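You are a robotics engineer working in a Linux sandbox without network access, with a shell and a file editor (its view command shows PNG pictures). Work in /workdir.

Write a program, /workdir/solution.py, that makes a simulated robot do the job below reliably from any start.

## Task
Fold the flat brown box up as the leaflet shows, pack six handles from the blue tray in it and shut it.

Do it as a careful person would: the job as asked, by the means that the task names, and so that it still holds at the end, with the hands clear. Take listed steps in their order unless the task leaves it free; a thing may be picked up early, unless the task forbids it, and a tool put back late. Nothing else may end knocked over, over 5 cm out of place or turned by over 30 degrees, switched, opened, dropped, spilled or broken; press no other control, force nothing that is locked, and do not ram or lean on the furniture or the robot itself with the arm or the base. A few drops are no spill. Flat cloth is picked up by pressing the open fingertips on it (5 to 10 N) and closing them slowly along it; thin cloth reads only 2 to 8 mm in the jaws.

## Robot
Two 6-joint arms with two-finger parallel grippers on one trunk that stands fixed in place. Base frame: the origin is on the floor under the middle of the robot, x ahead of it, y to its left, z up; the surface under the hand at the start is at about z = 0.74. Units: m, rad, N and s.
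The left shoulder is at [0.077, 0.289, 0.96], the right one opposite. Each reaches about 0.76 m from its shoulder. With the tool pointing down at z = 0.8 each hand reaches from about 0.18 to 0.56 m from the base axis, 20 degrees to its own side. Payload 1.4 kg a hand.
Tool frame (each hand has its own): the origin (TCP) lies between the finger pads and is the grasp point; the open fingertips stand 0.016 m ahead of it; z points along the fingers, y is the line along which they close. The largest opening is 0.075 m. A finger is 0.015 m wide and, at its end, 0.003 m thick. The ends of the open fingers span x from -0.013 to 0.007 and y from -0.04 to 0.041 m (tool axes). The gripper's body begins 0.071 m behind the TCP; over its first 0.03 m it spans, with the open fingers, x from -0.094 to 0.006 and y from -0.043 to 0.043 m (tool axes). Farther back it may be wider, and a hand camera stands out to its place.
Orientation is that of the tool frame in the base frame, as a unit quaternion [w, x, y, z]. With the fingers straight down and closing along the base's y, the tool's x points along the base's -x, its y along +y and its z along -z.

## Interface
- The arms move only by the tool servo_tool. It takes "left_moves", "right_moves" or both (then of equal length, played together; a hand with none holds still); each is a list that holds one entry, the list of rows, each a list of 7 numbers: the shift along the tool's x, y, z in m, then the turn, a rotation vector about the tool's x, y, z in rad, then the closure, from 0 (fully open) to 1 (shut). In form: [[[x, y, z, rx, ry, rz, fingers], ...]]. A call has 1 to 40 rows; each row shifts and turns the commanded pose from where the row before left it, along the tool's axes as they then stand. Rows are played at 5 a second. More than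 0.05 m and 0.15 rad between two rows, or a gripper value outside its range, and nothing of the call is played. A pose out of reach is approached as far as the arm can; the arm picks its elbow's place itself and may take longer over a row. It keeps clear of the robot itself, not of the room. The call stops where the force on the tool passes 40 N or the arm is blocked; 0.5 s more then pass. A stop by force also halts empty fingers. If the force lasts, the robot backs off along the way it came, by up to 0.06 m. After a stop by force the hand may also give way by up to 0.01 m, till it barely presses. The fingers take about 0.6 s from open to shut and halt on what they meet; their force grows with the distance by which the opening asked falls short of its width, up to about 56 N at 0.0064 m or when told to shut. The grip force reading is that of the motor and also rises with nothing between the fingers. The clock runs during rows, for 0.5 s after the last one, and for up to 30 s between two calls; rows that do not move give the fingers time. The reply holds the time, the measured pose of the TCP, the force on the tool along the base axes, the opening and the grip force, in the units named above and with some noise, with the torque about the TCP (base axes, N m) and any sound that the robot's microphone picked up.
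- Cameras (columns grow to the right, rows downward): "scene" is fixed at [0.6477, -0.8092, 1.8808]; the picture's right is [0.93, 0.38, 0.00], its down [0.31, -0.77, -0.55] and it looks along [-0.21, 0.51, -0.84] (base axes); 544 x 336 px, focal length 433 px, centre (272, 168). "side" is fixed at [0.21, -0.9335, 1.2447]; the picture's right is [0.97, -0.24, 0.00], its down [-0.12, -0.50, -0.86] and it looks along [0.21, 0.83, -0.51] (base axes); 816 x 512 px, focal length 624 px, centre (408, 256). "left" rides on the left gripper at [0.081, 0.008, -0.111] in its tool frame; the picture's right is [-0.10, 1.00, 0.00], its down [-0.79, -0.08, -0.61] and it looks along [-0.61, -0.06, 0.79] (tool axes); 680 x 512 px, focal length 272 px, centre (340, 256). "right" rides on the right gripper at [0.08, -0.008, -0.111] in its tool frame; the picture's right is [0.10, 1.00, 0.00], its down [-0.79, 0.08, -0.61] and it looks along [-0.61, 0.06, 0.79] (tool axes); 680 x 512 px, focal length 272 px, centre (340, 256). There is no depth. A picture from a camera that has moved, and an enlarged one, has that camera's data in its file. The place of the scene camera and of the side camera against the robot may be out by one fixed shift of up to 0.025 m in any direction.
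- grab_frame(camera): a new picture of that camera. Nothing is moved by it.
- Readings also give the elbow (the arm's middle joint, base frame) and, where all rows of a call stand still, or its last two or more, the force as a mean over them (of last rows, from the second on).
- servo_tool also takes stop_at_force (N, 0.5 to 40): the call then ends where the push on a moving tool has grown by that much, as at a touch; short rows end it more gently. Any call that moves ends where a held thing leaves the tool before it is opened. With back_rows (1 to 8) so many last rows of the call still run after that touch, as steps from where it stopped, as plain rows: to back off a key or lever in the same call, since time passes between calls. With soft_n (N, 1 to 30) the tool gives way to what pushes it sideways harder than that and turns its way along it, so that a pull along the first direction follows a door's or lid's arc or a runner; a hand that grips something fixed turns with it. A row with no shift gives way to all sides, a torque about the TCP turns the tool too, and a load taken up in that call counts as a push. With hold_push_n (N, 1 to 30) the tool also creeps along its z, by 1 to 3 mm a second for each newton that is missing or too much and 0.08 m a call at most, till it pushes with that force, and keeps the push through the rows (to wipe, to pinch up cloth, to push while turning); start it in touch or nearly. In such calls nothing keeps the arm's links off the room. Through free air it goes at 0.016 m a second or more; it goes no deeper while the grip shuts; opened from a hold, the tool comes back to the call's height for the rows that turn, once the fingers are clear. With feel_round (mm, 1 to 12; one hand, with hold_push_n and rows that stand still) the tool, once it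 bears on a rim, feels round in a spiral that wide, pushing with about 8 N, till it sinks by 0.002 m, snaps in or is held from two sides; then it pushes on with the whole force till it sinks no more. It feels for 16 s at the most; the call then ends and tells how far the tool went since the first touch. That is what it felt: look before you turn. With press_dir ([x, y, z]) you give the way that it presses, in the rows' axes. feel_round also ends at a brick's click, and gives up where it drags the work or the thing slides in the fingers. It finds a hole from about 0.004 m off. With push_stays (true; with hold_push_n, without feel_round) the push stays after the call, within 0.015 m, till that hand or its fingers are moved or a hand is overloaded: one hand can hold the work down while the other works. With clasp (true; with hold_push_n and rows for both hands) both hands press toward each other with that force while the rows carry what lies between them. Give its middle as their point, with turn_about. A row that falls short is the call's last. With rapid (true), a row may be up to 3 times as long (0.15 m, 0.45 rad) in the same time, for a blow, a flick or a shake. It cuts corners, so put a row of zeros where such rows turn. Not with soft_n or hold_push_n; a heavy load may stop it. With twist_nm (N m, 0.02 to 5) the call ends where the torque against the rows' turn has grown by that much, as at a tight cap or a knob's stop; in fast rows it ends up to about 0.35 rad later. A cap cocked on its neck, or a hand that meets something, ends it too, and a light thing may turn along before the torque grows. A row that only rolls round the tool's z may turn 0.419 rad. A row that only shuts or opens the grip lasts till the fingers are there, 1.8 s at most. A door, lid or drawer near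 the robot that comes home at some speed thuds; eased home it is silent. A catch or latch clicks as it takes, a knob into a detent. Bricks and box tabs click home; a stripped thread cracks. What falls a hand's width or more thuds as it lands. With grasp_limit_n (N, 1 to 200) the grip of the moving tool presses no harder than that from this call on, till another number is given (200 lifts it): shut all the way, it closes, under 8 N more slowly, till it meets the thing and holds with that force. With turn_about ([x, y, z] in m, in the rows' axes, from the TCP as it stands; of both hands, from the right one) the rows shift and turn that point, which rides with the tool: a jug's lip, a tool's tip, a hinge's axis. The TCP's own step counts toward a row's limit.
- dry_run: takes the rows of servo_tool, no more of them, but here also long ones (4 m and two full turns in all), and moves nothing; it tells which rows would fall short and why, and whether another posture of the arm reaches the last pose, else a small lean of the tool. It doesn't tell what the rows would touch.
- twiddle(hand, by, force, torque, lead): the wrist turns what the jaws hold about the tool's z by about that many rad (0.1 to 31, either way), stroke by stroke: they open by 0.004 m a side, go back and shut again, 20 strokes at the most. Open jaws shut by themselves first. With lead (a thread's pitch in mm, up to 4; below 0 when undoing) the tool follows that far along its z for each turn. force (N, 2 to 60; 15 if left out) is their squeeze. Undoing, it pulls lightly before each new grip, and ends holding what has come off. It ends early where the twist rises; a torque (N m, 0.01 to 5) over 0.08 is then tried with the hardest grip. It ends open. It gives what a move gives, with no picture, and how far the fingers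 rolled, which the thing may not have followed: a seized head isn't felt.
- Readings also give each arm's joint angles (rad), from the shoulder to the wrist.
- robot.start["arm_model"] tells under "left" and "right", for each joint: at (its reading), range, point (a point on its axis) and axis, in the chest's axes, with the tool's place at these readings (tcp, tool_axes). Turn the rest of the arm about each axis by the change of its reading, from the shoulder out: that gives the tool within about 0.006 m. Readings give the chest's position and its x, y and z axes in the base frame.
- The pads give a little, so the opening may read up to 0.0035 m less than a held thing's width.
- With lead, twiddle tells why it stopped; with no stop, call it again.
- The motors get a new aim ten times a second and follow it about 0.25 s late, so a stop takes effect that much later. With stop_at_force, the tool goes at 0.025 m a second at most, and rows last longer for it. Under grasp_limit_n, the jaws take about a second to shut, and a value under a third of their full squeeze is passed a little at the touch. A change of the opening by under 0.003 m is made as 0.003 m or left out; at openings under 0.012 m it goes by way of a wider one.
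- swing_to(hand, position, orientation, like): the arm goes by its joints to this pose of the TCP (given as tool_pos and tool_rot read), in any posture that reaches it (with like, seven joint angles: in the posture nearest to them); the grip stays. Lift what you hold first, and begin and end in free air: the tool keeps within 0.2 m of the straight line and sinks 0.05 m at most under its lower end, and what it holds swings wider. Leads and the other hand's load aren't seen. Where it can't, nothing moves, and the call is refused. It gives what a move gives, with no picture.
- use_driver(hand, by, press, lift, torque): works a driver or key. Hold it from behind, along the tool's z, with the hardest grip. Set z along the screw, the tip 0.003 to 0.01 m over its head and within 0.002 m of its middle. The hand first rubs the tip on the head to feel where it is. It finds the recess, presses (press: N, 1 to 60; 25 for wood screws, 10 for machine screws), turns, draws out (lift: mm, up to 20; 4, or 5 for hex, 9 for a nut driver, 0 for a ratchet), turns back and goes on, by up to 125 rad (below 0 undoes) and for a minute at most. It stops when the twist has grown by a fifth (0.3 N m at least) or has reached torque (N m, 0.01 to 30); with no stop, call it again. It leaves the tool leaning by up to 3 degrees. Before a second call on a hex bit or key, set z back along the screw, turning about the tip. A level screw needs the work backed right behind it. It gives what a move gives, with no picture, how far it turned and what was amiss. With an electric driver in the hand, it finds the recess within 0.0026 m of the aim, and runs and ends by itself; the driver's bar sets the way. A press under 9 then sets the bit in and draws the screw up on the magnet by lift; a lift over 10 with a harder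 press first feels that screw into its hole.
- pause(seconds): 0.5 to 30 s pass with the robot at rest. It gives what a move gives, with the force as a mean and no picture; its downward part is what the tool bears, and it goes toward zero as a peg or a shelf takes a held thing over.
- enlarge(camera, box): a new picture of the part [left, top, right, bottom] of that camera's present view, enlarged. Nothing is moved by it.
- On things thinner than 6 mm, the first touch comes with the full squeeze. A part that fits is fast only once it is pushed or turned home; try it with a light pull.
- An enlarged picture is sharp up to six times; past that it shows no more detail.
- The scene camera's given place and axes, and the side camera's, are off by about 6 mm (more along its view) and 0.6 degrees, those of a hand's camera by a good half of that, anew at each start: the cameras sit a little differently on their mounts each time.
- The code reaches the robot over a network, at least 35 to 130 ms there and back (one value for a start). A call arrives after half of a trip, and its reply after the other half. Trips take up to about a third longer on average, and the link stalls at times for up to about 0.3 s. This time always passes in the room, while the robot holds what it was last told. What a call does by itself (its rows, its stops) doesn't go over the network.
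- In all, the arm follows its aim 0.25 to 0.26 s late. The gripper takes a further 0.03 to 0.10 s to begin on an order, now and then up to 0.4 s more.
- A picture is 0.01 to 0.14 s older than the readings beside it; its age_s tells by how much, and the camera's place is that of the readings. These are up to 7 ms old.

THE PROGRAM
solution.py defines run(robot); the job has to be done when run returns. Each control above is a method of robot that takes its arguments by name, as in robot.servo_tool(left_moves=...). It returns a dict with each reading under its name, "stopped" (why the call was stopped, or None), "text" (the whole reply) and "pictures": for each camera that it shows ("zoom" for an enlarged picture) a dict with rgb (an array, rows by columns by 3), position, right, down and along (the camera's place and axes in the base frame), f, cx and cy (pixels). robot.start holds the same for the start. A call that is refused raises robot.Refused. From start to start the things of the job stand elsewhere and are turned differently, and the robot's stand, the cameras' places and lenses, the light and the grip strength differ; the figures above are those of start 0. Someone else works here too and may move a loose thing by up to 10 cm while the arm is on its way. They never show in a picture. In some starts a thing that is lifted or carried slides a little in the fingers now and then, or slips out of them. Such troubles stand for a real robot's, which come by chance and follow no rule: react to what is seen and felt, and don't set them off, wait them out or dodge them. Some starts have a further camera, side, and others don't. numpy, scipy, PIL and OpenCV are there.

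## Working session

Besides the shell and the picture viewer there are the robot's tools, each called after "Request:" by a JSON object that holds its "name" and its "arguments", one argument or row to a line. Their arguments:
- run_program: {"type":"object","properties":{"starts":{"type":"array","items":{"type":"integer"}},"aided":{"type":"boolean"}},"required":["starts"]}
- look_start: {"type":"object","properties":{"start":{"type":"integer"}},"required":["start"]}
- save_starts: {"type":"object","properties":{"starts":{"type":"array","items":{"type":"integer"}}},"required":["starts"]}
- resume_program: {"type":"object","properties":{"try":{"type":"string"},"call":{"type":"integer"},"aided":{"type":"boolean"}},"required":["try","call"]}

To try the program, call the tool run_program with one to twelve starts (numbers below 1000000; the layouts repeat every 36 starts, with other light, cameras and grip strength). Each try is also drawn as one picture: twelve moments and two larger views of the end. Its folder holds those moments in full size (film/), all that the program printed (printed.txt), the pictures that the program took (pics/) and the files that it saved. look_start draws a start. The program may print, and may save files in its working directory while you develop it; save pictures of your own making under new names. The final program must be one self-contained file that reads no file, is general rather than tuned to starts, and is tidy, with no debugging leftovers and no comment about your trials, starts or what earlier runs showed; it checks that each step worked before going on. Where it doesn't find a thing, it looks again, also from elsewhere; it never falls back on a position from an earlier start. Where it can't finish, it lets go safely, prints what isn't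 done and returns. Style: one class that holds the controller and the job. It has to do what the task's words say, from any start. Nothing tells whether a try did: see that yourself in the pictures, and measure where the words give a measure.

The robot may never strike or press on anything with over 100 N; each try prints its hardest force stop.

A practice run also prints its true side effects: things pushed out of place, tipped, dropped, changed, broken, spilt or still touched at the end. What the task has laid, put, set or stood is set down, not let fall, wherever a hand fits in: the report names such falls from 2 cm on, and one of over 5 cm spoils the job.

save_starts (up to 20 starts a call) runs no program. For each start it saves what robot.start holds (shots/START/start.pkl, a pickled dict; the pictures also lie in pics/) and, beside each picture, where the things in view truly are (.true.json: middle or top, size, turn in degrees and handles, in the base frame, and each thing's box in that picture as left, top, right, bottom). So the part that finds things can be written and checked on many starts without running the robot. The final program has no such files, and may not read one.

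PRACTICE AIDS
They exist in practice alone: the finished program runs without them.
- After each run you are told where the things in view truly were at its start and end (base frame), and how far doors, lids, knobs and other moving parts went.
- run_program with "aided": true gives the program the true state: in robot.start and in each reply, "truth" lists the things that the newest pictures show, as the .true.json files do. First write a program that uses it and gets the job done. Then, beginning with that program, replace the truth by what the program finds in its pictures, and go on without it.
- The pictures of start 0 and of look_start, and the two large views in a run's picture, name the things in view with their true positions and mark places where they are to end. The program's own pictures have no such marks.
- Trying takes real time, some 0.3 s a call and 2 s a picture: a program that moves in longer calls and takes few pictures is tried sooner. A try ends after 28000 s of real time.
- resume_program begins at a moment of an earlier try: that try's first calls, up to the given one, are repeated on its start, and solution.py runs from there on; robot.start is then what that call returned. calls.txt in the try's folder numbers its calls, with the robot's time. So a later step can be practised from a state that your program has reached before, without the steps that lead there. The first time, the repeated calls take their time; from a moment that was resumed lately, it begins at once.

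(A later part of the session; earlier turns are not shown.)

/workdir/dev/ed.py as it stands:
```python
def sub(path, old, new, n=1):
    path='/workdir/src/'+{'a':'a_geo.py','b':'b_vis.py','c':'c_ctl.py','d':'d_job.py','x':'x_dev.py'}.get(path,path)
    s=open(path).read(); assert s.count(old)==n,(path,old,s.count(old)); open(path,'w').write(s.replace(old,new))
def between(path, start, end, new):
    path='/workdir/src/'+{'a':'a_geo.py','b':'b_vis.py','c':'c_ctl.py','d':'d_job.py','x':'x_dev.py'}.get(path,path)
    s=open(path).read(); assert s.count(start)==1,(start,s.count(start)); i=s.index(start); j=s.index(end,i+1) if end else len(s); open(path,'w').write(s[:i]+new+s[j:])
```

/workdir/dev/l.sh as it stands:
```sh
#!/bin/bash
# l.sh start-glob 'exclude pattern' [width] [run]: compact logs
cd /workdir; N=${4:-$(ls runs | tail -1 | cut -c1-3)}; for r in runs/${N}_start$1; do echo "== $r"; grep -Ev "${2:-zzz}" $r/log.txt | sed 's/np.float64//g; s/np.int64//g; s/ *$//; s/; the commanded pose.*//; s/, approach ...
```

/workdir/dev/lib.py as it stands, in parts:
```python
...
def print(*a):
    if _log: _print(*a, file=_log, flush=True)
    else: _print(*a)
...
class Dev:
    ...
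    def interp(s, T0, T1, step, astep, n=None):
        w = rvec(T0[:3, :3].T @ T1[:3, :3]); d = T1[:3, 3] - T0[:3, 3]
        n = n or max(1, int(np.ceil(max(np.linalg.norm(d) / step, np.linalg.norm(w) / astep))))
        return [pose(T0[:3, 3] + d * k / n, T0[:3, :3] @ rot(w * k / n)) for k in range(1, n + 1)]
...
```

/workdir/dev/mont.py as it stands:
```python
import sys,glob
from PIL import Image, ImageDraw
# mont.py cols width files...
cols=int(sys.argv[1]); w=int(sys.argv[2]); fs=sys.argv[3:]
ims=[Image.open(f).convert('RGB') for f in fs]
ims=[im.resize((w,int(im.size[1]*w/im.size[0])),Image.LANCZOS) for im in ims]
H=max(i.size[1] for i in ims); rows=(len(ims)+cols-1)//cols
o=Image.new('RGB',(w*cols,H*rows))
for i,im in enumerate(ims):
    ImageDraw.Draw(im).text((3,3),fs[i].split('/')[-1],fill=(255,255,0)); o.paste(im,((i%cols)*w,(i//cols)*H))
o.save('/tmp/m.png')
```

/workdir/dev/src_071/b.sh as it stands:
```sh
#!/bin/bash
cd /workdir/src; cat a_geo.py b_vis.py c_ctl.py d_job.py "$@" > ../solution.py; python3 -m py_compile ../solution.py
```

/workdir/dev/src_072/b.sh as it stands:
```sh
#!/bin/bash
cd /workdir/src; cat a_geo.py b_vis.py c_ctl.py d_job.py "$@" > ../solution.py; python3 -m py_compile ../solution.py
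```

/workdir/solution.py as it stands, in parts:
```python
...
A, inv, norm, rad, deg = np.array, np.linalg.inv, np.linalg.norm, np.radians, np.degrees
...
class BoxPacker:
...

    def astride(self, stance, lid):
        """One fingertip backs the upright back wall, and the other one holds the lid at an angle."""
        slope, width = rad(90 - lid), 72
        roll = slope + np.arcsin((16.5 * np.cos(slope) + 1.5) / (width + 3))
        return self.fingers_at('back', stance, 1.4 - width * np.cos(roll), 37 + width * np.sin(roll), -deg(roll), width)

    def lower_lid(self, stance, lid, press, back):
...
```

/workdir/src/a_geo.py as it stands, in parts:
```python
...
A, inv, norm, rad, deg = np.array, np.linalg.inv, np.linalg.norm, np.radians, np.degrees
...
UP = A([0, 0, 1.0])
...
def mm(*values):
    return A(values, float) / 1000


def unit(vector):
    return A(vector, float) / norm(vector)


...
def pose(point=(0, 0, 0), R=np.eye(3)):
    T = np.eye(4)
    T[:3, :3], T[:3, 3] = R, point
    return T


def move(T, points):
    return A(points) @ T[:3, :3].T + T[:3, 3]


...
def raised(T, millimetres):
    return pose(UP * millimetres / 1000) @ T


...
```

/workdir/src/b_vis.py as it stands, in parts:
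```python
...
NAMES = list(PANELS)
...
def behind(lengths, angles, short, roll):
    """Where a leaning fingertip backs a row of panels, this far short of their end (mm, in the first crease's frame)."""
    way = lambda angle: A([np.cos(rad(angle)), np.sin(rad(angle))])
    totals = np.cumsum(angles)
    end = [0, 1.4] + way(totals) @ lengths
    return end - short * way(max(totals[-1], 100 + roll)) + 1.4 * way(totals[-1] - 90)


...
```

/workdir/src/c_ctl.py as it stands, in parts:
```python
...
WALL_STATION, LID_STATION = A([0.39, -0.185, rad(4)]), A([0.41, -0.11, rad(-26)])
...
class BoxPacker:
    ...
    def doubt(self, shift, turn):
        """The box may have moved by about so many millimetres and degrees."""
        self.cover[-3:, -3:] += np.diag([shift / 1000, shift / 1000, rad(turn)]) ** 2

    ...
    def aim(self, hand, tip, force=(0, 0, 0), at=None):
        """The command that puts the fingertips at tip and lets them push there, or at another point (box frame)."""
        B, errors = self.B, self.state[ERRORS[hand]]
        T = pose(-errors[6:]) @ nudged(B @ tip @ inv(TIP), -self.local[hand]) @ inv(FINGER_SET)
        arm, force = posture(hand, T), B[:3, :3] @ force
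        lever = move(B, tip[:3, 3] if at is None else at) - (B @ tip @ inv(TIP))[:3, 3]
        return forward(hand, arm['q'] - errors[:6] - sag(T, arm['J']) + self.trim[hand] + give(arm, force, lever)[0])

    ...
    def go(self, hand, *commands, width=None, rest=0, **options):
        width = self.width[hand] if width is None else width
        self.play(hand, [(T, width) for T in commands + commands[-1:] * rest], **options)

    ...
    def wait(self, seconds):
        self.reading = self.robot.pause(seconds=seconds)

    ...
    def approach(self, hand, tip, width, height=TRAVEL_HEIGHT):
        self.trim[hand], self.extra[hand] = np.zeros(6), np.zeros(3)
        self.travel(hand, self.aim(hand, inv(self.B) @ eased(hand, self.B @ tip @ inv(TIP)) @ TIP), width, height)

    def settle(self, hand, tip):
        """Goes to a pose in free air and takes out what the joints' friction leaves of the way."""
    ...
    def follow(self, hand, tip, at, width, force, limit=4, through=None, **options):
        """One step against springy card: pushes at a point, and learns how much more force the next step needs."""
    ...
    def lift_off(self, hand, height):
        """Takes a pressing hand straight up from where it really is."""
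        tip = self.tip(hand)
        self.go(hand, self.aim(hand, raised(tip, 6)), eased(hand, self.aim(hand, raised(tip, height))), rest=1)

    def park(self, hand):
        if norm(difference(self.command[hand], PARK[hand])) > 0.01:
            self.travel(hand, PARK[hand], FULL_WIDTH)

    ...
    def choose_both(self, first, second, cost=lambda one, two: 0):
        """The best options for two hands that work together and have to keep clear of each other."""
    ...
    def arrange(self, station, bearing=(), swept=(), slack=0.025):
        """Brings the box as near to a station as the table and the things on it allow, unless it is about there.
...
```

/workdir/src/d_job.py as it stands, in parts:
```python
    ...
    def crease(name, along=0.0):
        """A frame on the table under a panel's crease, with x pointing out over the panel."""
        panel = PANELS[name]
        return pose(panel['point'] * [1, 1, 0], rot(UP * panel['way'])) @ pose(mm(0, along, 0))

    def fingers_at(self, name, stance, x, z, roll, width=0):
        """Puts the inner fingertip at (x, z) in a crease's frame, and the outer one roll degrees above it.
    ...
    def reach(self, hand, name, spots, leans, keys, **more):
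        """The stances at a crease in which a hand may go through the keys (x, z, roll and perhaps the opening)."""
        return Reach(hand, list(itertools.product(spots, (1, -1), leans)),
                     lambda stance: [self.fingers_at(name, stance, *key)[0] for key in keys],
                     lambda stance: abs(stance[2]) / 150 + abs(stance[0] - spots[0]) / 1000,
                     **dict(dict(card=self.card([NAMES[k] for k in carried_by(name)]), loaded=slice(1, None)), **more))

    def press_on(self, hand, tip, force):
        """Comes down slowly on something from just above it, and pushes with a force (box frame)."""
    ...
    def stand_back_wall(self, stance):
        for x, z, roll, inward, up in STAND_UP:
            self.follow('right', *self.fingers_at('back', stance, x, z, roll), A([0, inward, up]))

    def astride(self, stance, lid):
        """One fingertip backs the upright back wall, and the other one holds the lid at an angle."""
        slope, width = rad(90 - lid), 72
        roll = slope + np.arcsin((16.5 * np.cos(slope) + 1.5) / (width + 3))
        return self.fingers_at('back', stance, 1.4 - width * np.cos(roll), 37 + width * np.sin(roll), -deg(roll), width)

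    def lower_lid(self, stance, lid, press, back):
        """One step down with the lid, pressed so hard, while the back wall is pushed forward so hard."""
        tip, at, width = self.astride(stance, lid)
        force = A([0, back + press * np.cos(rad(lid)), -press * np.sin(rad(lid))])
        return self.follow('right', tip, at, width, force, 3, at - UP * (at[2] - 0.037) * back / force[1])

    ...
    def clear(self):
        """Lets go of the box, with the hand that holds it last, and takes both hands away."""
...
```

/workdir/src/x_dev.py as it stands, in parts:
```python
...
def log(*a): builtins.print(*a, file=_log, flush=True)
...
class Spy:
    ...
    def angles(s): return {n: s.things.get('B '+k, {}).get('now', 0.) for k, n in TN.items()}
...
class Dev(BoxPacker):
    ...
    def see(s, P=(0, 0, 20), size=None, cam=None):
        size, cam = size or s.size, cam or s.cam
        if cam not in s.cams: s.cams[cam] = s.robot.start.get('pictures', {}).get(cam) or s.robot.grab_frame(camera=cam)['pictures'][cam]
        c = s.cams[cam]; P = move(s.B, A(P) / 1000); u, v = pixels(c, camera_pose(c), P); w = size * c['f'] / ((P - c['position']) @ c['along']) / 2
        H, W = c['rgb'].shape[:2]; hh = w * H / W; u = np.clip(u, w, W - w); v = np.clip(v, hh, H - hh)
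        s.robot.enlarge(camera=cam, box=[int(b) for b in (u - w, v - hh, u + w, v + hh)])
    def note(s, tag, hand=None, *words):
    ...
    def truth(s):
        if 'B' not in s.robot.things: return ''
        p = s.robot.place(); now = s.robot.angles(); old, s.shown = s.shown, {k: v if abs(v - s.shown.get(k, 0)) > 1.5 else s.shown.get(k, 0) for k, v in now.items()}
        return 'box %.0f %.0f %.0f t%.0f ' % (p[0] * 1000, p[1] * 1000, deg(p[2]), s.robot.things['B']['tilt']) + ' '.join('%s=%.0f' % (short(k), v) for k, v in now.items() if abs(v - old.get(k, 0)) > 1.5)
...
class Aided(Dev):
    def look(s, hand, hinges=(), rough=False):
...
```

```bash
cd /workdir; bash dev/l.sh 11 survey 200
```

```text
== runs/080_start11
   inside
   plan  left [ 0.324  0.195  0.757 -0.524] (35, -39) (0, 35) 35 [ 0.293  0.018  1.     0.291 -0.002  1.   ]
took    l #495 [-208 239 12] F 0 -0 0  box 409 -110 -25 t0 front=90 rim=81 inner=98 back=34 lid=19 flap=56 fs=89 ns=89 ffe=90 nfe=90 fbe=86 nbe=90 fw=88 nw=87
-- ck 497 real 27
   inside
   plan  left [ 0.353  0.261  0.757 -0.349] (35, -39) (0, 35) 35 [ 0.347  0.025  1.     0.292 -0.002  1.   ]
took    l #509 [-206 300 14|-209 325 14] F 0 1 0 gap 25.9 g 22 box 409 -110 -25 t0
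put     l #516 [40 -51 14|40 -25 14] F 4 -3 2 gap 25.9 g 22 box 409 -110 -25 t0
-- ck 518 real 57
   inside [ 35. -38.  16.   1.]
   plan  left [ 0.401  0.161  0.757 -0.332] (35, 35) (0, 24) 24 [0.856 0.03  1.    0.198 0.01  1.   ]
took    l #529 [-120 229 13|-122 255 13] F -1 1 -1 gap 25.9 g 21 box 409 -110 -25 t0
put     l #537 [36 22 14|36 48 14] F 1 -0 -1 gap 25.9 g 21 box 409 -110 -25 t0
-- ck 539 real 83
   inside [ 35. -38.  16.   1.] [32. 37. 16.  1.]
   plan  left [ 0.431  0.226  0.757 -0.471] (35, -2) (0, 35) 35 [ 0.703  0.012  1.     0.437 -0.002  1.   ]
took    l #551 [-122 301 13|-121 327 13] F 1 0 0 gap 25.9 g 22 box 409 -110 -25 t0
put     l #559 [38 -15 13|38 11 13] F -0 0 1 gap 25.9 g 22 box 409 -110 -25 t0
-- ck 561 real 111
   inside [ 35. -38.  16.   1.] [32. 37. 16.  1.] [34. -1. 16.  1.]
   plan  left [ 0.479  0.126  0.757 -0.454] (-35, -39) (0, 24) 24 [1.056 0.03  1.    0.413 0.01  1.   ]
took    l #574 [-37 231 11|-37 257 11] F 0 0 0 gap 25.9 g 21 box 409 -110 -25 t0
put     l #582 [-34 -51 11|-34 -26 11] F -5 3 0 gap 25.5 g 21 box 409 -110 -25 t0
-- ck 584 real 142
   inside [ 35. -38.  16.   1.] [32. 37. 16.  1.] [34. -1. 16.  1.] [-29. -37.  16.   1.]
   plan  left [ 0.508  0.192  0.757 -0.279] (-35, 35) (0, 12) 12 [0.575 0.025 1.    0.304 0.01  1.   ]
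took    l #597 [-35 303 12|-39 329 12] F 1 0 1 gap 26.2 g 22 box 409 -110 -25 t0
put     l #605 [-34 22 14|-34 48 14] F -0 0 0 gap 26.2 g 22 box 409 -110 -25 t0
-- ck 607 real 173
   inside [ 35. -38.  16.   1.] [32. 37. 16.  1.] [34. -1. 16.  1.] [-29. -37.  16.   1.] [-34.  37.  16.   0.]
   plan  left [ 0.359  0.198  0.757 -1.344] (-35, -2) (0, 24) 24 [0.771 0.03  1.    0.561 0.014 1.   ]
took    l #621 [-186 249 12|-166 265 12] F -0 -0 1 gap 25.2 g 22 box 409 -110 -25 t0
put     l #629 [-33 -16 14|-33 10 14] F -0 -1 0 gap 25.2 g 22 box 409 -110 -25 t0
-- ck 631 real 208
   inside [-44.  -3.  16.  75.] [ 35. -38.  16.   1.] [32. 37. 16.  1.] [34. -1. 16.  1.] [-29. -38.  16.   2.] [-34.  37.  16.  -0.]
-- ck 638 real 216
END box 409 -110 -25 t0
```

```bash
cd /workdir; ls runs/080_start11/pics/*.png | xargs -n1 basename | tr '\n' ' '; 
```

```text
534_right.png 537_left.png 538_left.png 540_left.png 541_left.png 543_left.png 551_scene.png 552_zoom.png 556_left.png 557_left.png 559_left.png 566_zoom.png 569_left.png 573_zoom.png 577_left.png 578_left.png 580_left.png 587_zoom.png 590_left.png 595_zoom.png 599_left.png 600_left.png 602_left.png 609_zoom.png 612_left.png 617_zoom.png 622_left.png 623_left.png 625_left.png 633_zoom.png 636_left.png 641_zoom.png 645_left.png 646_left.png 648_left.png 656_zoom.png 660_left.png 665_zoom.png 669_left.png 670_left.png 672_left.png 673_left.png 675_left.png 681_zoom.png 684_left.png 689_zoom.png 693_left.png 694_left.png 699_zoom.png 
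```

```bash
cd /workdir; python3 dev/mont.py 4 480 runs/080_start11/pics/{540_left,543_left,552_zoom,556_left,559_left,569_left,672_left,675_left,681_zoom,684_left,689_zoom,694_left}.png
```

```text
(no output)
```

View /tmp/m.png

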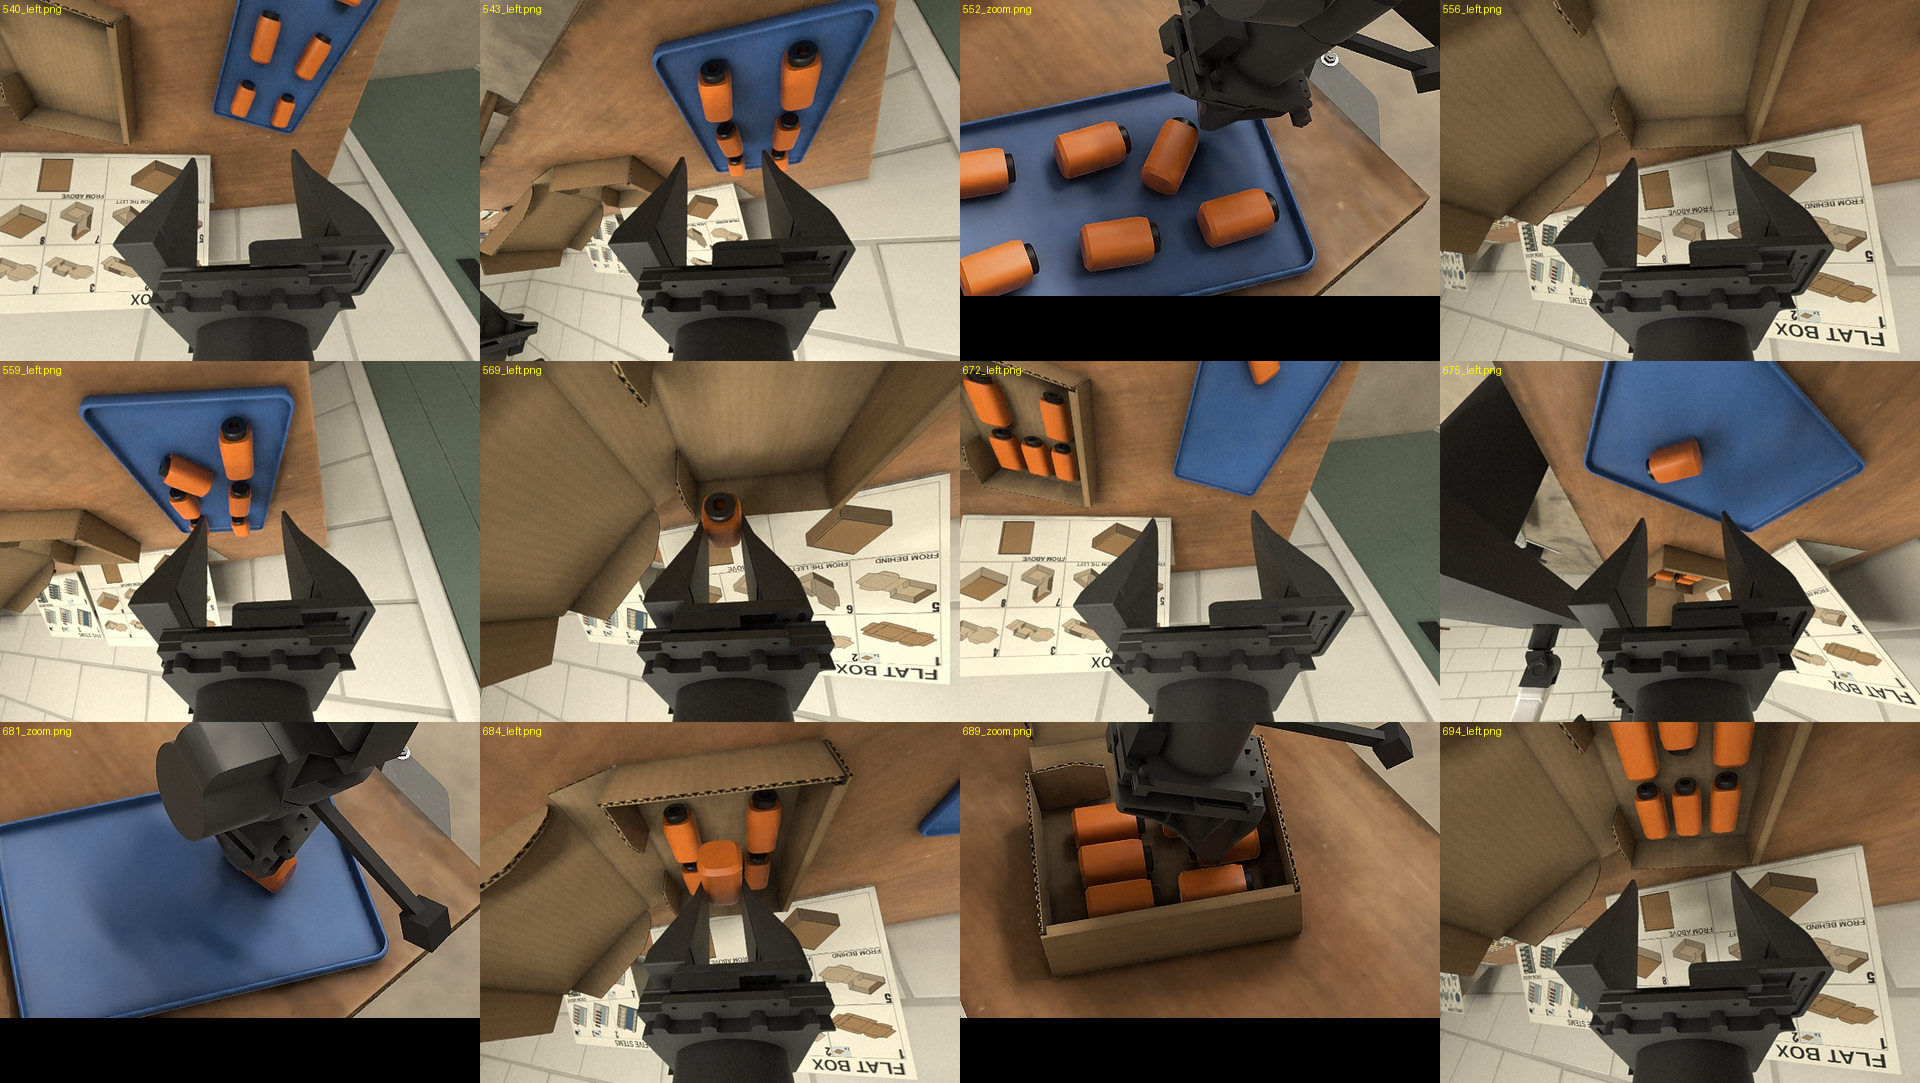

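```bash
cd /workdir; python3 - <<'EOF'
import sys; sys.path.insert(0,'/workdir/dev')
from ed import *
between('d', "    def lower_lid(self", "    # ------------------------------------------------------------ the handles", '''    def lower_lid(self, stance, lid, ahead, down):
        """One step with the lid, which is pressed down while the back wall is pushed ahead. Gives how far the hand has yielded."""
        tip, at, width = self.astride(stance, lid)
        self.follow('right', tip, at, width, A([0, ahead, -down]), 2.5, A([*at[:2], 0.04]))
        return move(self.tip('right') @ inv(tip), 2 * tip[:3, 3] - at)[1] - (2 * tip[:3, 3] - at)[1]

    def on_flap(self, stance, lid, flap, length, off=0, shift=0):
        """The shut fingertips on the flap's outside, this far from its crease."""
        x, z = behind((48.2, 142.3, length), (90, lid, flap), 0, -100) + off * A([np.sin(rad(90 + lid + flap)), -np.cos(rad(90 + lid + flap))])
        return self.fingers_at('front', stance, -153 - x + 1.5 + shift * 1000, max(z, 55), -55)

    def shut_reaches(self):
        keys = ((165, 85, -60), (47, 34, -60), (1, 38, -42), (-37, 98, -58, 72), (-69, 54, -13, 72))
        return [self.reach('right', 'back', (0,), (0, -12, 12), keys, checked=1, force=(0, 6, -4)),
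                self.reach('left', 'front', (0,), (0, -12, 12, -22, 22), ((-5, 53, -48), (25, 135, -55), (-20, 100, -55), (-13, 58, -55)),
                           card=self.card(NAMES), force=(0, -6, -3))]

    def shut_lid(self):
        """The right hand folds the lid down, while the left one holds the box and then tucks the flap in."""
        self.arrange(LID_STATION)
        stance, side = self.choose_both(*self.shut_reaches())
        self.park('right')
        rim = lambda x, z, roll=-48: self.fingers_at('front', side, x, z, roll)[0]
        self.approach('left', raised(rim(-4, 53), 45), 0)
        self.look('left')
        self.settle('left', rim(-4, 62))
        self.press_on('left', rim(-4, 53), [0, 0, -14])
        self.note('pinned', 'left')
        behind_lid = lambda x, z: self.fingers_at('back', stance, x, z, -60)[0]
        self.approach('right', behind_lid(165, 85), 0)
        self.go('right', *[self.aim('right', behind_lid(x, z)) for x, z in ((120, 58), (85, 40), (60, 32))], rest=1)
        self.stand_back_wall(stance)
        self.note('st', 'right')
        self.extra['right'] = np.zeros(3)
        for step in ((32, 3, 0.5), (44, 1.5, 1.3), (53, 1, 1.8)):
            self.lower_lid(stance, *step)
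        self.note('st', 'right')
        self.go('left', *[self.aim('left', tip) for tip in (rim(-2, 58), rim(35, 64), rim(45, 120, -55))], rest=1)
        self.angles.update(back=90, lid=53)
        for _ in range(3):
            self.doubt(4, 1.5)
            self.look('left', ['back', 'lid', 'flap'])
            self.note('st', 'right', round(self.angles['back']), round(self.angles['lid']))
            if self.angles['back'] + self.angles['lid'] > 141:
                break
            self.lower_lid(stance, 58, 1, 2.2)
        self.note('save')
        self.tuck_flap(stance, side)

    def tuck_flap(self, stance, side):
        rim = lambda x, z: self.aim('left', self.fingers_at('front', side, x, z, -55)[0])
        start, rest = self.angles['back'] + self.angles['lid'] - 90, self.angles['flap']
        shift = -0.048 * np.cos(rad(self.angles['back']))
        self.settle('left', self.on_flap(side, start, rest, 25, 16, shift)[0])
        self.note('st', 'left')
        bending = [(start, flap) for flap in (*np.arange(rest + 2, 100, 13), 106)]
        for lid, flap in bending + [(lid, 106 - (lid - 66) / 3) for lid in (*np.arange(start + 4, 76, 5), 79, 80)]:
            tip, at, _ = self.on_flap(side, lid, min(flap, 106), 25, 0, shift)
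            force = min(0.15 * (flap - rest), 6.5) * unit(mm(0, -76.5, 49.6) - at) - 0.8 * UP
            self.follow('left', tip, at, 0, force, 3)
            yielded = self.lower_lid(stance, lid - 2, 0.8 - 0.9 * force[1], 1.8)
            shift = yielded if flap > rest + 20 else shift
            self.note('st', 'left', round(lid), round(flap), round(shift * 1000))
        self.note('save')
        self.lower_lid(stance, 80, 4.5, 3.5)
        self.go('left', self.aim('left', self.tip('left') @ pose(mm(0, 0, -4))), rest=1)
        self.lower_lid(stance, 82, 2, 4.5)
        self.go('left', rim(10, 66), rim(30, 100), rest=1)
        self.note('st', 'right')
        for step in ((87, 2, 6), (92, 2, 7), (93, 2, 8)):
            self.lower_lid(stance, *step)
            self.note('st', 'right')
        self.note('save')
        self.go('right', self.aim('right', self.tip('right')), self.aim('right', pose(mm(0, -6, 8)) @ self.tip('right')))
        self.note('st', 'right')
        self.lift_off('right', 110)
        self.doubt(5, 2)
        self.angles.update(back=86, lid=93, flap=85)
        self.look('right', ['back', 'lid'])
        self.note('off', 'right')

''')
EOF
cat > src/e6.py <<'EOF'
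@guard
def run(robot):
    d = Aided(robot); d.shots = ('st', 'over'); d.quiet = ('planted', 'shut')
    d.shut_lid(); d.clear(); d.wait(5); d.see(); log('END', d.truth())
EOF
echo /workdir/runs/080_start11/ck_638.pkl > dev/resume.txt; cat runs/080_start11/calls.txt | tail -3
bash src/b.sh x_dev.py e6.py
```

```text
636 1086.4 s servo_tool
637 1090.2 s servo_tool
638 1090.3 s enlarge
```

Request:
{"name": "resume_program", "arguments": {
  "try": "080_start11",
  "call": 638,
  "aided": true
}}

```text
start 11: the program ran to its end; ended at 1186 s after 92 calls; force stops 0; side effects: none; picture: runs/081_start11/film.png
truly, at the start (base frame, m): flat brown box middle [0.354, -0.103, 0.741], turned -177.0 degrees; handle middle [0.352, 0.262, 0.757], turned -110.0 degrees; flat brown box inside top [0.354, -0.104, 0.743], turned -177.0 degrees; handle middle [0.507, 0.193, 0.757], turned -106.0 degrees; handle middle [0.478, 0.127, 0.757], turned -116.0 degrees; handle middle [0.4, 0.162, 0.757], turned -109.0 degrees; handle middle [0.323, 0.196, 0.757], turned -120.0 degrees; handle middle [0.43, 0.227, 0.757], turned -117.0 degrees; flat brown box right front ear middle [0.238, -0.006, 0.741], turned to -0.0 degrees (shut 90.0, open 0.0); flat brown box front wall middle [0.348, -0.002, 0.741], turned to -0.0 degrees (shut 90.0, open 0.0); flat brown box wall top middle [0.347, 0.025, 0.741], turned to -0.0 degrees (shut 90.0, open 0.0); flat brown box inner wall middle [0.345, 0.052, 0.741], turned to 0.0 degrees (shut 90.0, open 0.0); flat brown box right side middle [0.244, -0.109, 0.741], turned to 0.0 degrees (shut 90.0, open 0.0); flat brown box left front ear middle [0.459, 0.006, 0.741], turned to -0.0 degrees (shut 90.0, open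 0.0); flat brown box right back ear middle [0.249, -0.209, 0.741], turned to 0.0 degrees (shut 90.0, open 0.0); flat brown box left side middle [0.465, -0.096, 0.741], turned to 0.0 degrees (shut 90.0, open 0.0)
truly, at the end (base frame, m): flat brown box middle [0.434, -0.085, 0.741], turned 158.0 degrees; handle middle [0.425, -0.074, 0.756], turned -16.0 degrees; flat brown box inside top [0.433, -0.086, 0.743], turned 158.0 degrees; handle middle [0.452, -0.133, 0.756], turned -112.0 degrees; handle middle [0.478, -0.063, 0.756], turned -112.0 degrees; handle middle [0.467, -0.103, 0.756], turned -108.0 degrees; handle middle [0.387, -0.112, 0.756], turned -111.0 degrees; handle middle [0.417, -0.039, 0.756], turned -112.0 degrees; flat brown box lid flap middle [0.405, -0.154, 0.938], turned to 6.1 degrees (shut 90.0, open 0.0); flat brown box lid middle [0.398, -0.171, 0.849], turned to 49.6 degrees (shut 90.0, open 0.0); flat brown box right lid wing middle [0.328, -0.123, 0.849], turned to 87.3 degrees (shut 90.0, open 0.0); blue tray middle [0.415, 0.195, 0.746], turned -114.0 degrees; flat brown box left lid wing middle [0.482, -0.186, 0.849], turned to 87.7 degrees (shut 90.0, open 0.0); flat brown box back wall middle [0.399, -0.17, 0.76], turned to 51.1 degrees (shut 90.0, open 0.0); flat brown box right back ear middle [0.35, -0.13, 0.766], turned to 88.8 degrees (shut 90.0, open 0.0); flat brown box left back ear middle [0.46, -0.177, 0.766], turned to 86.4 degrees (shut 90.0, open 0.0)
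truly, parts that move: flat brown box right front ear turns from 90 (shut) to 0 (open) degrees: -0 at the start, -0 to 89.6 on the way, 89.6 at the end; flat brown box front wall turns from 90 (shut) to 0 (open) degrees: -0 at the start, -0 to 90.1 on the way, 89.4 at the end; flat brown box wall top turns from 90 (shut) to 0 (open) degrees: -0 at the start, -0 to 82.5 on the way, 82.5 at the end; flat brown box inner wall turns from 90 (shut) to 0 (open) degrees: 0 at the start, 0 to 97.9 on the way, 96.6 at the end; flat brown box right side turns from 90 (shut) to 0 (open) degrees: 0 at the start, 0 to 89.3 on the way, 89.2 at the end; flat brown box left front ear turns from 90 (shut) to 0 (open) degrees: -0 at the start, -0 to 90.4 on the way, 89.6 at the end; flat brown box right back ear turns from 90 (shut) to 0 (open) degrees: 0 at the start, 0 to 91.8 on the way, 88.8 at the end; flat brown box left side turns from 90 (shut) to 0 (open) degrees: 0 at the start, 0 to 89.2 on the way, 89.2 at the end
```

```bash
cd /workdir; bash dev/l.sh 11 survey 160
```

```text
== runs/081_start11
   choose right (0, -1, 0) room 0.50 free 9 apart 59 share 1.00
   choose left (0, 1, -12) room 0.39 free 50 apart 59 share 1.00
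pinned  l #645 [-1 75 48] F 3 1 12
follow  r #648 [0.  3.  1.5] [ 1. -4. -7.] [-1 -119 41] F -2 -0 1
follow  r #649 [0.1 3.1 0.6] [-0. -3. -6.] [0 -113 44] F 1 -0 -2
follow  r #650 [ 0.1  3.3 -0.6] [-0. -2. -2.] [0 -105 42] F -1 -2 1
follow  r #651 [ 0.   3.5 -0.9] [-1. -2. -2.] [1 -95 42] F -1 -1 0
follow  r #652 [ 0.   3.2 -1.2] [-0. -4. -7.] [0 -83 46] F -1 -3 2
follow  r #653 [ 0.1  3.7 -2.4] [-1. -4. -9.] [1 -74 47] F 2 -5 4
follow  r #654 [ 0.2  5.1 -4. ] [-1. -4. -8.] [1 -74 46] F 0 -6 6
st      r #656 [1 -74 46] F 0 -6 6  box 410 -109 -25 t0 front=90 rim=81 inner=98 back=90 lid=21 flap=56 fs=89 ns=89 ffe=90 nfe=90 fbe=90 nbe=91 fw=88 nw=87
follow  r #657 [ 0.   3.  -0.5] [ 2. -3. -2.] [-0 -75 39|-2 -45 104] F -0 -1 2 gap 71.7 g 0
follow  r #658 [ 0.2 -0.4 -1.2] [1. 1. 1.] [-2 -80 36|-1 -39 96] F -1 0 1 gap 72.1 g 0
follow  r #659 [ 0.3  0.2 -1.9] [1. 1. 1.] [-1 -79 36|-1 -31 90] F 0 -1 1 gap 72.1 g 0
st      r #660 [-1 -79 36|-1 -31 90] F 0 -1 1 gap 72.1 g 0 box 412 -104 -24 t0 lid=41
st      r #663 91 41 [-3 -87 36|-3 -39 90] F -1 -1 1 gap 72.1 g 0 box 412 -104 -24 t0
follow  r #664 [ 0.3  0.8 -2.4] [1. 2. 1.] [-1 -80 36|-1 -28 86] F -0 -1 1 gap 72.1 g 0
st      r #666 91 47 [-4 -87 36|-4 -35 86] F -0 -1 1 gap 72.1 g 0 box 417 -99 -24 t0 lid=47
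follow  r #667 [ 0.3  1.5 -2.6] [2. 2. 1.] [-2 -80 36|-2 -28 86] F -1 -2 2 gap 72.1 g 0
st      r #669 91 47 [-3 -86 36|-4 -34 86] F -1 -2 2 gap 72.1 g 0 box 422 -93 -24 t0
follow  r #670 [ 0.4  2.1 -2.8] [0. 0. 0.] [1 -78 37|-0 -26 87] F -1 -2 1 gap 72.1 g 0
-- ck 670 real 63
st      l #673 [0 59 157] F 2 1 -0  box 428 -87 -25 t0
follow  l #674 [ 0.  -0.2 -1. ] [ 0. -1. -1.] [-0 57 142] F -1 -0 1
follow  r #675 [ 0.4  2.  -2.3] [-1. -0.  4.] [2 -79 34|1 -36 92] F -2 -1 3 gap 72.1 g 0
st      l #676 48 58 1 [-0 57 142] F -0 1 -0  box 428 -87 -25 t0 flap=64
follow  l #677 [ 0.2 -2.2 -2.2] [ 0.  3. -3.] [-0 51 139] F -4 -0 2
follow  r #678 [ 0.2  2.4 -1.4] [-1. -1.  0.] [2 -77 37|1 -35 95] F 2 1 -2 gap 72.1 g 0
st      l #679 48 71 1 [-1 51 139] F 0 2 3  box 428 -87 -25 t0 back=87 lid=50 flap=73
follow  l #680 [ 0.2 -3.5 -3.4] [ 1.  6. -2.] [-1 45 133] F 4 2 2
follow  r #681 [-0.   3.1 -1.1] [ 1. -2. -0.] [0 -75 37|-1 -34 96] F -0 1 -2 gap 72.1 g 0
st      l #682 48 84 2 [-1 45 133] F 0 2 3  box 428 -88 -24 t0 back=79 lid=59 flap=79 fbe=89
follow  l #683 [-0.1 -4.2 -4.3] [ 1.  7. -1.] [-1 42 128] F -1 2 3
follow  r #684 [ 0.1  3.4 -0.8] [ 1. -3. -0.] [-0 -75 37|-1 -33 96] F 1 -2 -1 gap 72.1 g 1
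st      l #685 48 97 3 [-1 42 128] F -1 2 3  box 428 -88 -24 t0 flap=90
follow  l #686 [-0.3 -3.6 -4.2] [ 1.  4. -2.] [-1 42 126] F -1 2 3
follow  r #687 [ 0.1  3.5 -0.9] [ 1. -3. -0.] [-0 -75 37|-1 -33 96] F 0 -1 -1 gap 72.1 g 0
st      l #688 48 106 3 [-1 42 126] F -1 2 4  box 428 -88 -24 t0 flap=93
follow  l #689 [-0.2 -3.7 -3.8] [ 1.  8. -8.] [-1 42 124] F 1 3 3
follow  r #690 [ 0.1  3.7 -0.9] [ 1. -2. -1.] [0 -75 37|-1 -30 94] F 0 -2 -2 gap 72.1 g 1
st      l #691 52 111 3 [-1 42 124] F 1 2 3  box 427 -88 -24 t0 flap=97
follow  l #692 [-0.2 -3.3 -3.8] [ 2.  8. -9.] [-2 48 114] F 0 1 3
follow  r #693 [ 0.1  3.8 -1. ] [ 0. -3. -1.] [0 -75 37|-0 -26 91] F 0 -2 -0 gap 72.1 g 0
st      l #694 57 109 3 [-2 48 114] F -0 2 3  box 427 -89 -24 t0 back=81 flap=99
follow  l #695 [-0.1 -3.4 -3.8] [5. 7. 4.] [-5 53 90] F 1 0 0
follow  r #696 [ 0.1  4.  -1. ] [-1. -9. -8.] [3 -67 42|1 -16 93] F -2 -1 -1 gap 71.7 g 0
st      l #697 62 107 11 [-5 53 90] F 1 -0 1  box 431 -83 -25 t0 back=87 lid=50 flap=58
follow  l #698 [ 0.  -3.4 -2.3] [ 8. 13.  2.] [-8 58 80] F -0 -0 1
follow  r #699 [ 0.1  4.1 -1.4] [ -1. -11.  -9.] [2 -65 43|1 -10 90] F 2 -1 2 gap 72.1 g 0
st      l #700 67 106 13 [-8 58 80] F -0 0 -0  box 431 -83 -25 t0 back=90
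follow  l #701 [ 0.1 -3.5 -1.2] [ 6. 14. -5.] [-6 62 76] F 0 -0 1
follow  r #702 [ 0.2  4.1 -1.5] [ -3. -12. -12.] [4 -63 46|3 -6 88] F -1 -1 1 gap 71.7 g 0
st      l #703 72 104 15 [-6 62 76] F 0 -0 0  box 434 -81 -25 t0 lid=53
follow  l #704 [ 0.2 -3.5 -0.8] [ 7. 14. -6.] [-7 66 62] F 2 -0 -0
follow  r #705 [ 0.2  4.2 -2.1] [ -4. -14. -13.] [6 -61 46|4 0 82] F -1 -3 2 gap 71.7 g 0
st      l #706 79 102 16 [-6 68 61] F -1 0 -0  box 436 -80 -24 t0 lid=59
follow  l #707 [ 0.3 -3.5 -1. ] [ 6. 13. -5.] [-6 69 61] F -1 -1 1
follow  r #708 [ 0.1  4.4 -2.8] [ -4. -14. -13.] [5 -61 45|4 1 81] F 1 -2 4 gap 71.7 g 0
st      l #709 80 101 16 [-6 70 60] F -1 -0 -1  box 436 -80 -24 t0 lid=61 flap=52
-- ck 709 real 112
follow  r #710 [ 0.1  2.3 -4.7] [ -5. -12. -13.] [6 -64 46|5 0 79] F -1 -2 5 gap 72.1 g 1
follow  r #712 [ 0.   0.3 -6.3] [-5. -8. -9.] [6 -69 44|5 -3 73] F -1 0 8 gap 72.4 g 2
st      r #714 [6 -72 41|5 -6 70] F -0 -0 7 gap 72.1 g 2 box 436 -80 -24 t0 back=85 lid=74 flap=17
follow  r #715 [-0.1  0.8 -8.2] [-5. -7. -2.] [6 -71 38|5 -2 60] F -1 -1 6 gap 72.1 g 2
st      r #716 [6 -71 38|5 -2 60] F -1 -1 6 gap 72.1 g 2 box 436 -80 -24 t0 lid=82 flap=-24
follow  r #717 [-0.4  0.2 -8.3] [-5. -5. -3.] [5 -72 39|5 -2 55] F -0 -1 8 gap 72.1 g 1
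st      r #718 [5 -72 39|5 -2 55] F -0 -1 8 gap 72.1 g 1 box 436 -80 -24 t0 lid=87 flap=-40
follow  r #719 [-0.6  0.1 -9.2] [-4. -2.  2.] [4 -76 35|4 -5 49] F 2 1 7 gap 72.1 g 1
st      r #720 [4 -76 35|4 -5 49] F 2 1 7 gap 72.1 g 1 box 433 -83 -24 t0 back=87 lid=92 flap=-20
-- ck 720 real 127
st      r #722 [6 -76 42|6 -6 58] F 0 0 -1 gap 72.1 g 0 box 433 -83 -24 t0 lid=86 flap=-6
   jump [10. 12.  1.]
off     r #724 [2 -91 151|2 -21 165] F -0 -0 -1 gap 72.1 g 0 box 433 -83 -24 t0 lid=81 flap=0
END box 434 -85 -22 t0 back=51 lid=50 flap=6 fbe=86 nbe=89
```

```bash
cd /workdir; python3 - <<'EOF'
import sys; sys.path.insert(0,'/workdir/dev')
from ed import *
between('d', "    def astride(self", "    def lower_lid(self", '''    def astride(self, stance, lid):
        """One fingertip backs the upright back wall, and the other one holds the lid at an angle."""
        x, z = behind((48.2, np.interp(lid, (30, 66), (62, 56))), (90, lid), 0, -100)
        return self.fingers_at('back', stance, x + 1, z + 1, -deg(np.arctan2(z - 38.5, 0.4 - x)), np.hypot(z - 38.5, 0.4 - x))

''')
sub('d', "for step in ((32, 3, 0.5), (44, 1.5, 1.3), (53, 1, 1.8)):", "for step in ((30, 2.5, 0.5), (41, 1.3, 1.5), (51, 0.8, 2.2), (58, 0.6, 2.5)):")
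sub('d', '''        self.angles.update(back=90, lid=53)
        for _ in range(3):
            self.doubt(4, 1.5)
''', '''        self.angles.update(back=90, lid=58)
        for _ in range(4):
            self.doubt(4, 1.5)
''')
sub('d', '''> 141:
                break
            self.lower_lid(stance, 58, 1, 2.2)
''', '''> 152:
                break
            for lid in (min(self.angles['lid'] + 7, 66), 66):
                self.lower_lid(stance, lid, 0.5, 2.7)
''')
sub('d', "for lid, flap in bending + [(lid, 106 - (lid - 66) / 3) for lid in (*np.arange(start + 4, 76, 5), 79, 80)]:", "for lid, flap in bending + [(lid, 106 - (lid - 66) / 3) for lid in (start, *np.arange(start + 3, 77, 3.5), 79, 80)]:")
sub('d', "yielded = self.lower_lid(stance, lid - 2, 0.8 - 0.9 * force[1], 1.8)", "yielded = self.lower_lid(stance, lid + 3 * (flap > 100), 0.8 - 0.9 * force[1], 2 + (flap > 100))")
EOF
bash src/b.sh x_dev.py e6.py; python3 - <<'EOF'
import sys; sys.path.insert(0,'/workdir')
import numpy as np, os
os.chdir('/tmp')
from solution import *
class X(BoxPacker):
    def __init__(s): pass
x=X()
for lid in (30,41,51,58,66,80,92):
    tip,at,w=x.astride((0,-1,0),lid); print(lid,np.round(at*1000),np.round((2*tip[:3,3]-at)*1000),round(w), np.round(np.degrees(np.arctan2(at[1]+.0765,at[2]-.0496))))
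for lid,fl in ((66,56),(66,80),(66,106),(72,104),(76,103),(80,101)):
    print(lid,fl,np.round(x.on_flap((0,1,0),lid,fl,25)[1]*1000))
EOF
```

```text
30 [ -0. -48. 105.] [  0. -78.  40.] 72 27.0
41 [ -0. -39.  97.] [  0. -78.  39.] 69 38.0
51 [ -0. -33.  89.] [  0. -78.  40.] 67 48.0
58 [ -0. -30.  82.] [  0. -78.  39.] 64 55.0
66 [ -0. -27.  75.] [  0. -78.  39.] 62 63.0
80 [ -0. -23.  62.] [  0. -78.  40.] 60 77.0
92 [ -0. -21.  50.] [  0. -78.  39.] 57 90.0
66 56 [ 0. 77. 95.]
66 80 [-0. 70. 88.]
66 106 [-0. 60. 83.]
72 104 [-0. 63. 69.]
76 103 [-0. 65. 59.]
80 101 [-0. 66. 55.]
```

Request:
{"name": "resume_program", "arguments": {
  "try": "080_start11",
  "call": 638,
  "aided": true
}}

```text
start 11: the program ran to its end; ended at 1188 s after 94 calls; force stops 0; side effects: none; picture: runs/082_start11/film.png
truly, at the start (base frame, m): flat brown box middle [0.354, -0.103, 0.741], turned -177.0 degrees; handle middle [0.352, 0.262, 0.757], turned -110.0 degrees; flat brown box inside top [0.354, -0.104, 0.743], turned -177.0 degrees; handle middle [0.507, 0.193, 0.757], turned -106.0 degrees; handle middle [0.478, 0.127, 0.757], turned -116.0 degrees; handle middle [0.4, 0.162, 0.757], turned -109.0 degrees; handle middle [0.323, 0.196, 0.757], turned -120.0 degrees; handle middle [0.43, 0.227, 0.757], turned -117.0 degrees; flat brown box right front ear middle [0.238, -0.006, 0.741], turned to -0.0 degrees (shut 90.0, open 0.0); flat brown box front wall middle [0.348, -0.002, 0.741], turned to -0.0 degrees (shut 90.0, open 0.0); flat brown box wall top middle [0.347, 0.025, 0.741], turned to -0.0 degrees (shut 90.0, open 0.0); flat brown box inner wall middle [0.345, 0.052, 0.741], turned to 0.0 degrees (shut 90.0, open 0.0);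 flat brown box right side middle [0.244, -0.109, 0.741], turned to 0.0 degrees (shut 90.0, open 0.0); flat brown box left front ear middle [0.459, 0.006, 0.741], turned to -0.0 degrees (shut 90.0, open 0.0); flat brown box right back ear middle [0.249, -0.209, 0.741], turned to 0.0 degrees (shut 90.0, open 0.0); flat brown box left side middle [0.465, -0.096, 0.741], turned to 0.0 degrees (shut 90.0, open 0.0)
truly, at the end (base frame, m): flat brown box middle [0.417, -0.1, 0.741], turned 156.0 degrees; handle middle [0.409, -0.087, 0.756], turned 12.0 degrees; flat brown box inside top [0.417, -0.101, 0.743], turned 156.0 degrees; handle middle [0.435, -0.147, 0.756], turned -112.0 degrees; handle middle [0.462, -0.079, 0.756], turned -115.0 degrees; handle middle [0.451, -0.118, 0.756], turned -109.0 degrees; handle middle [0.371, -0.125, 0.756], turned -112.0 degrees; handle middle [0.402, -0.053, 0.756], turned -113.0 degrees; blue tray middle [0.415, 0.195, 0.746], turned -114.0 degrees; flat brown box back wall middle [0.386, -0.171, 0.766], turned to 87.7 degrees (shut 90.0, open 0.0); flat brown box right back ear middle [0.333, -0.143, 0.766], turned to 89.8 degrees (shut 90.0, open 0.0); flat brown box left back ear middle [0.442, -0.191, 0.766], turned to 89.9 degrees (shut 90.0, open 0.0); flat brown box lid middle [0.415, -0.106, 0.787], turned to 94.4 degrees (shut 90.0, open 0.0); flat brown box right lid wing middle [0.34, -0.07, 0.768], turned to 87.8 degrees (shut 90.0, open 0.0); flat brown box right side middle [0.338, -0.065, 0.766], turned to 89.6 degrees (shut 90.0, open 0.0); flat brown box left lid wing middle [0.491, -0.137, 0.768], turned to 87.8 degrees (shut 90.0, open 0.0)
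truly, parts that move: flat brown box right front ear turns from 90 (shut) to 0 (open) degrees: -0 at the start, -0 to 90 on the way, 89.6 at the end; flat brown box front wall turns from 90 (shut) to 0 (open) degrees: -0 at the start, -0 to 90.2 on the way, 89.4 at the end; flat brown box wall top turns from 90 (shut) to 0 (open) degrees: -0 at the start, -0 to 82.7 on the way, 82.7 at the end; flat brown box inner wall turns from 90 (shut) to 0 (open) degrees: 0 at the start, 0 to 97.9 on the way, 96.4 at the end; flat brown box right side turns from 90 (shut) to 0 (open) degrees: 0 at the start, 0 to 89.6 on the way, 89.6 at the end; flat brown box left front ear turns from 90 (shut) to 0 (open) degrees: -0 at the start, -0 to -0 on the way, -0 at the end; flat brown box right back ear turns from 90 (shut) to 0 (open) degrees: 0 at the start, 0 to 91.5 on the way, 89.8 at the end; flat brown box left side turns from 90 (shut) to 0 (open) degrees: 0 at the start, 0 to 89.6 on the way, 89.6 at the end
```

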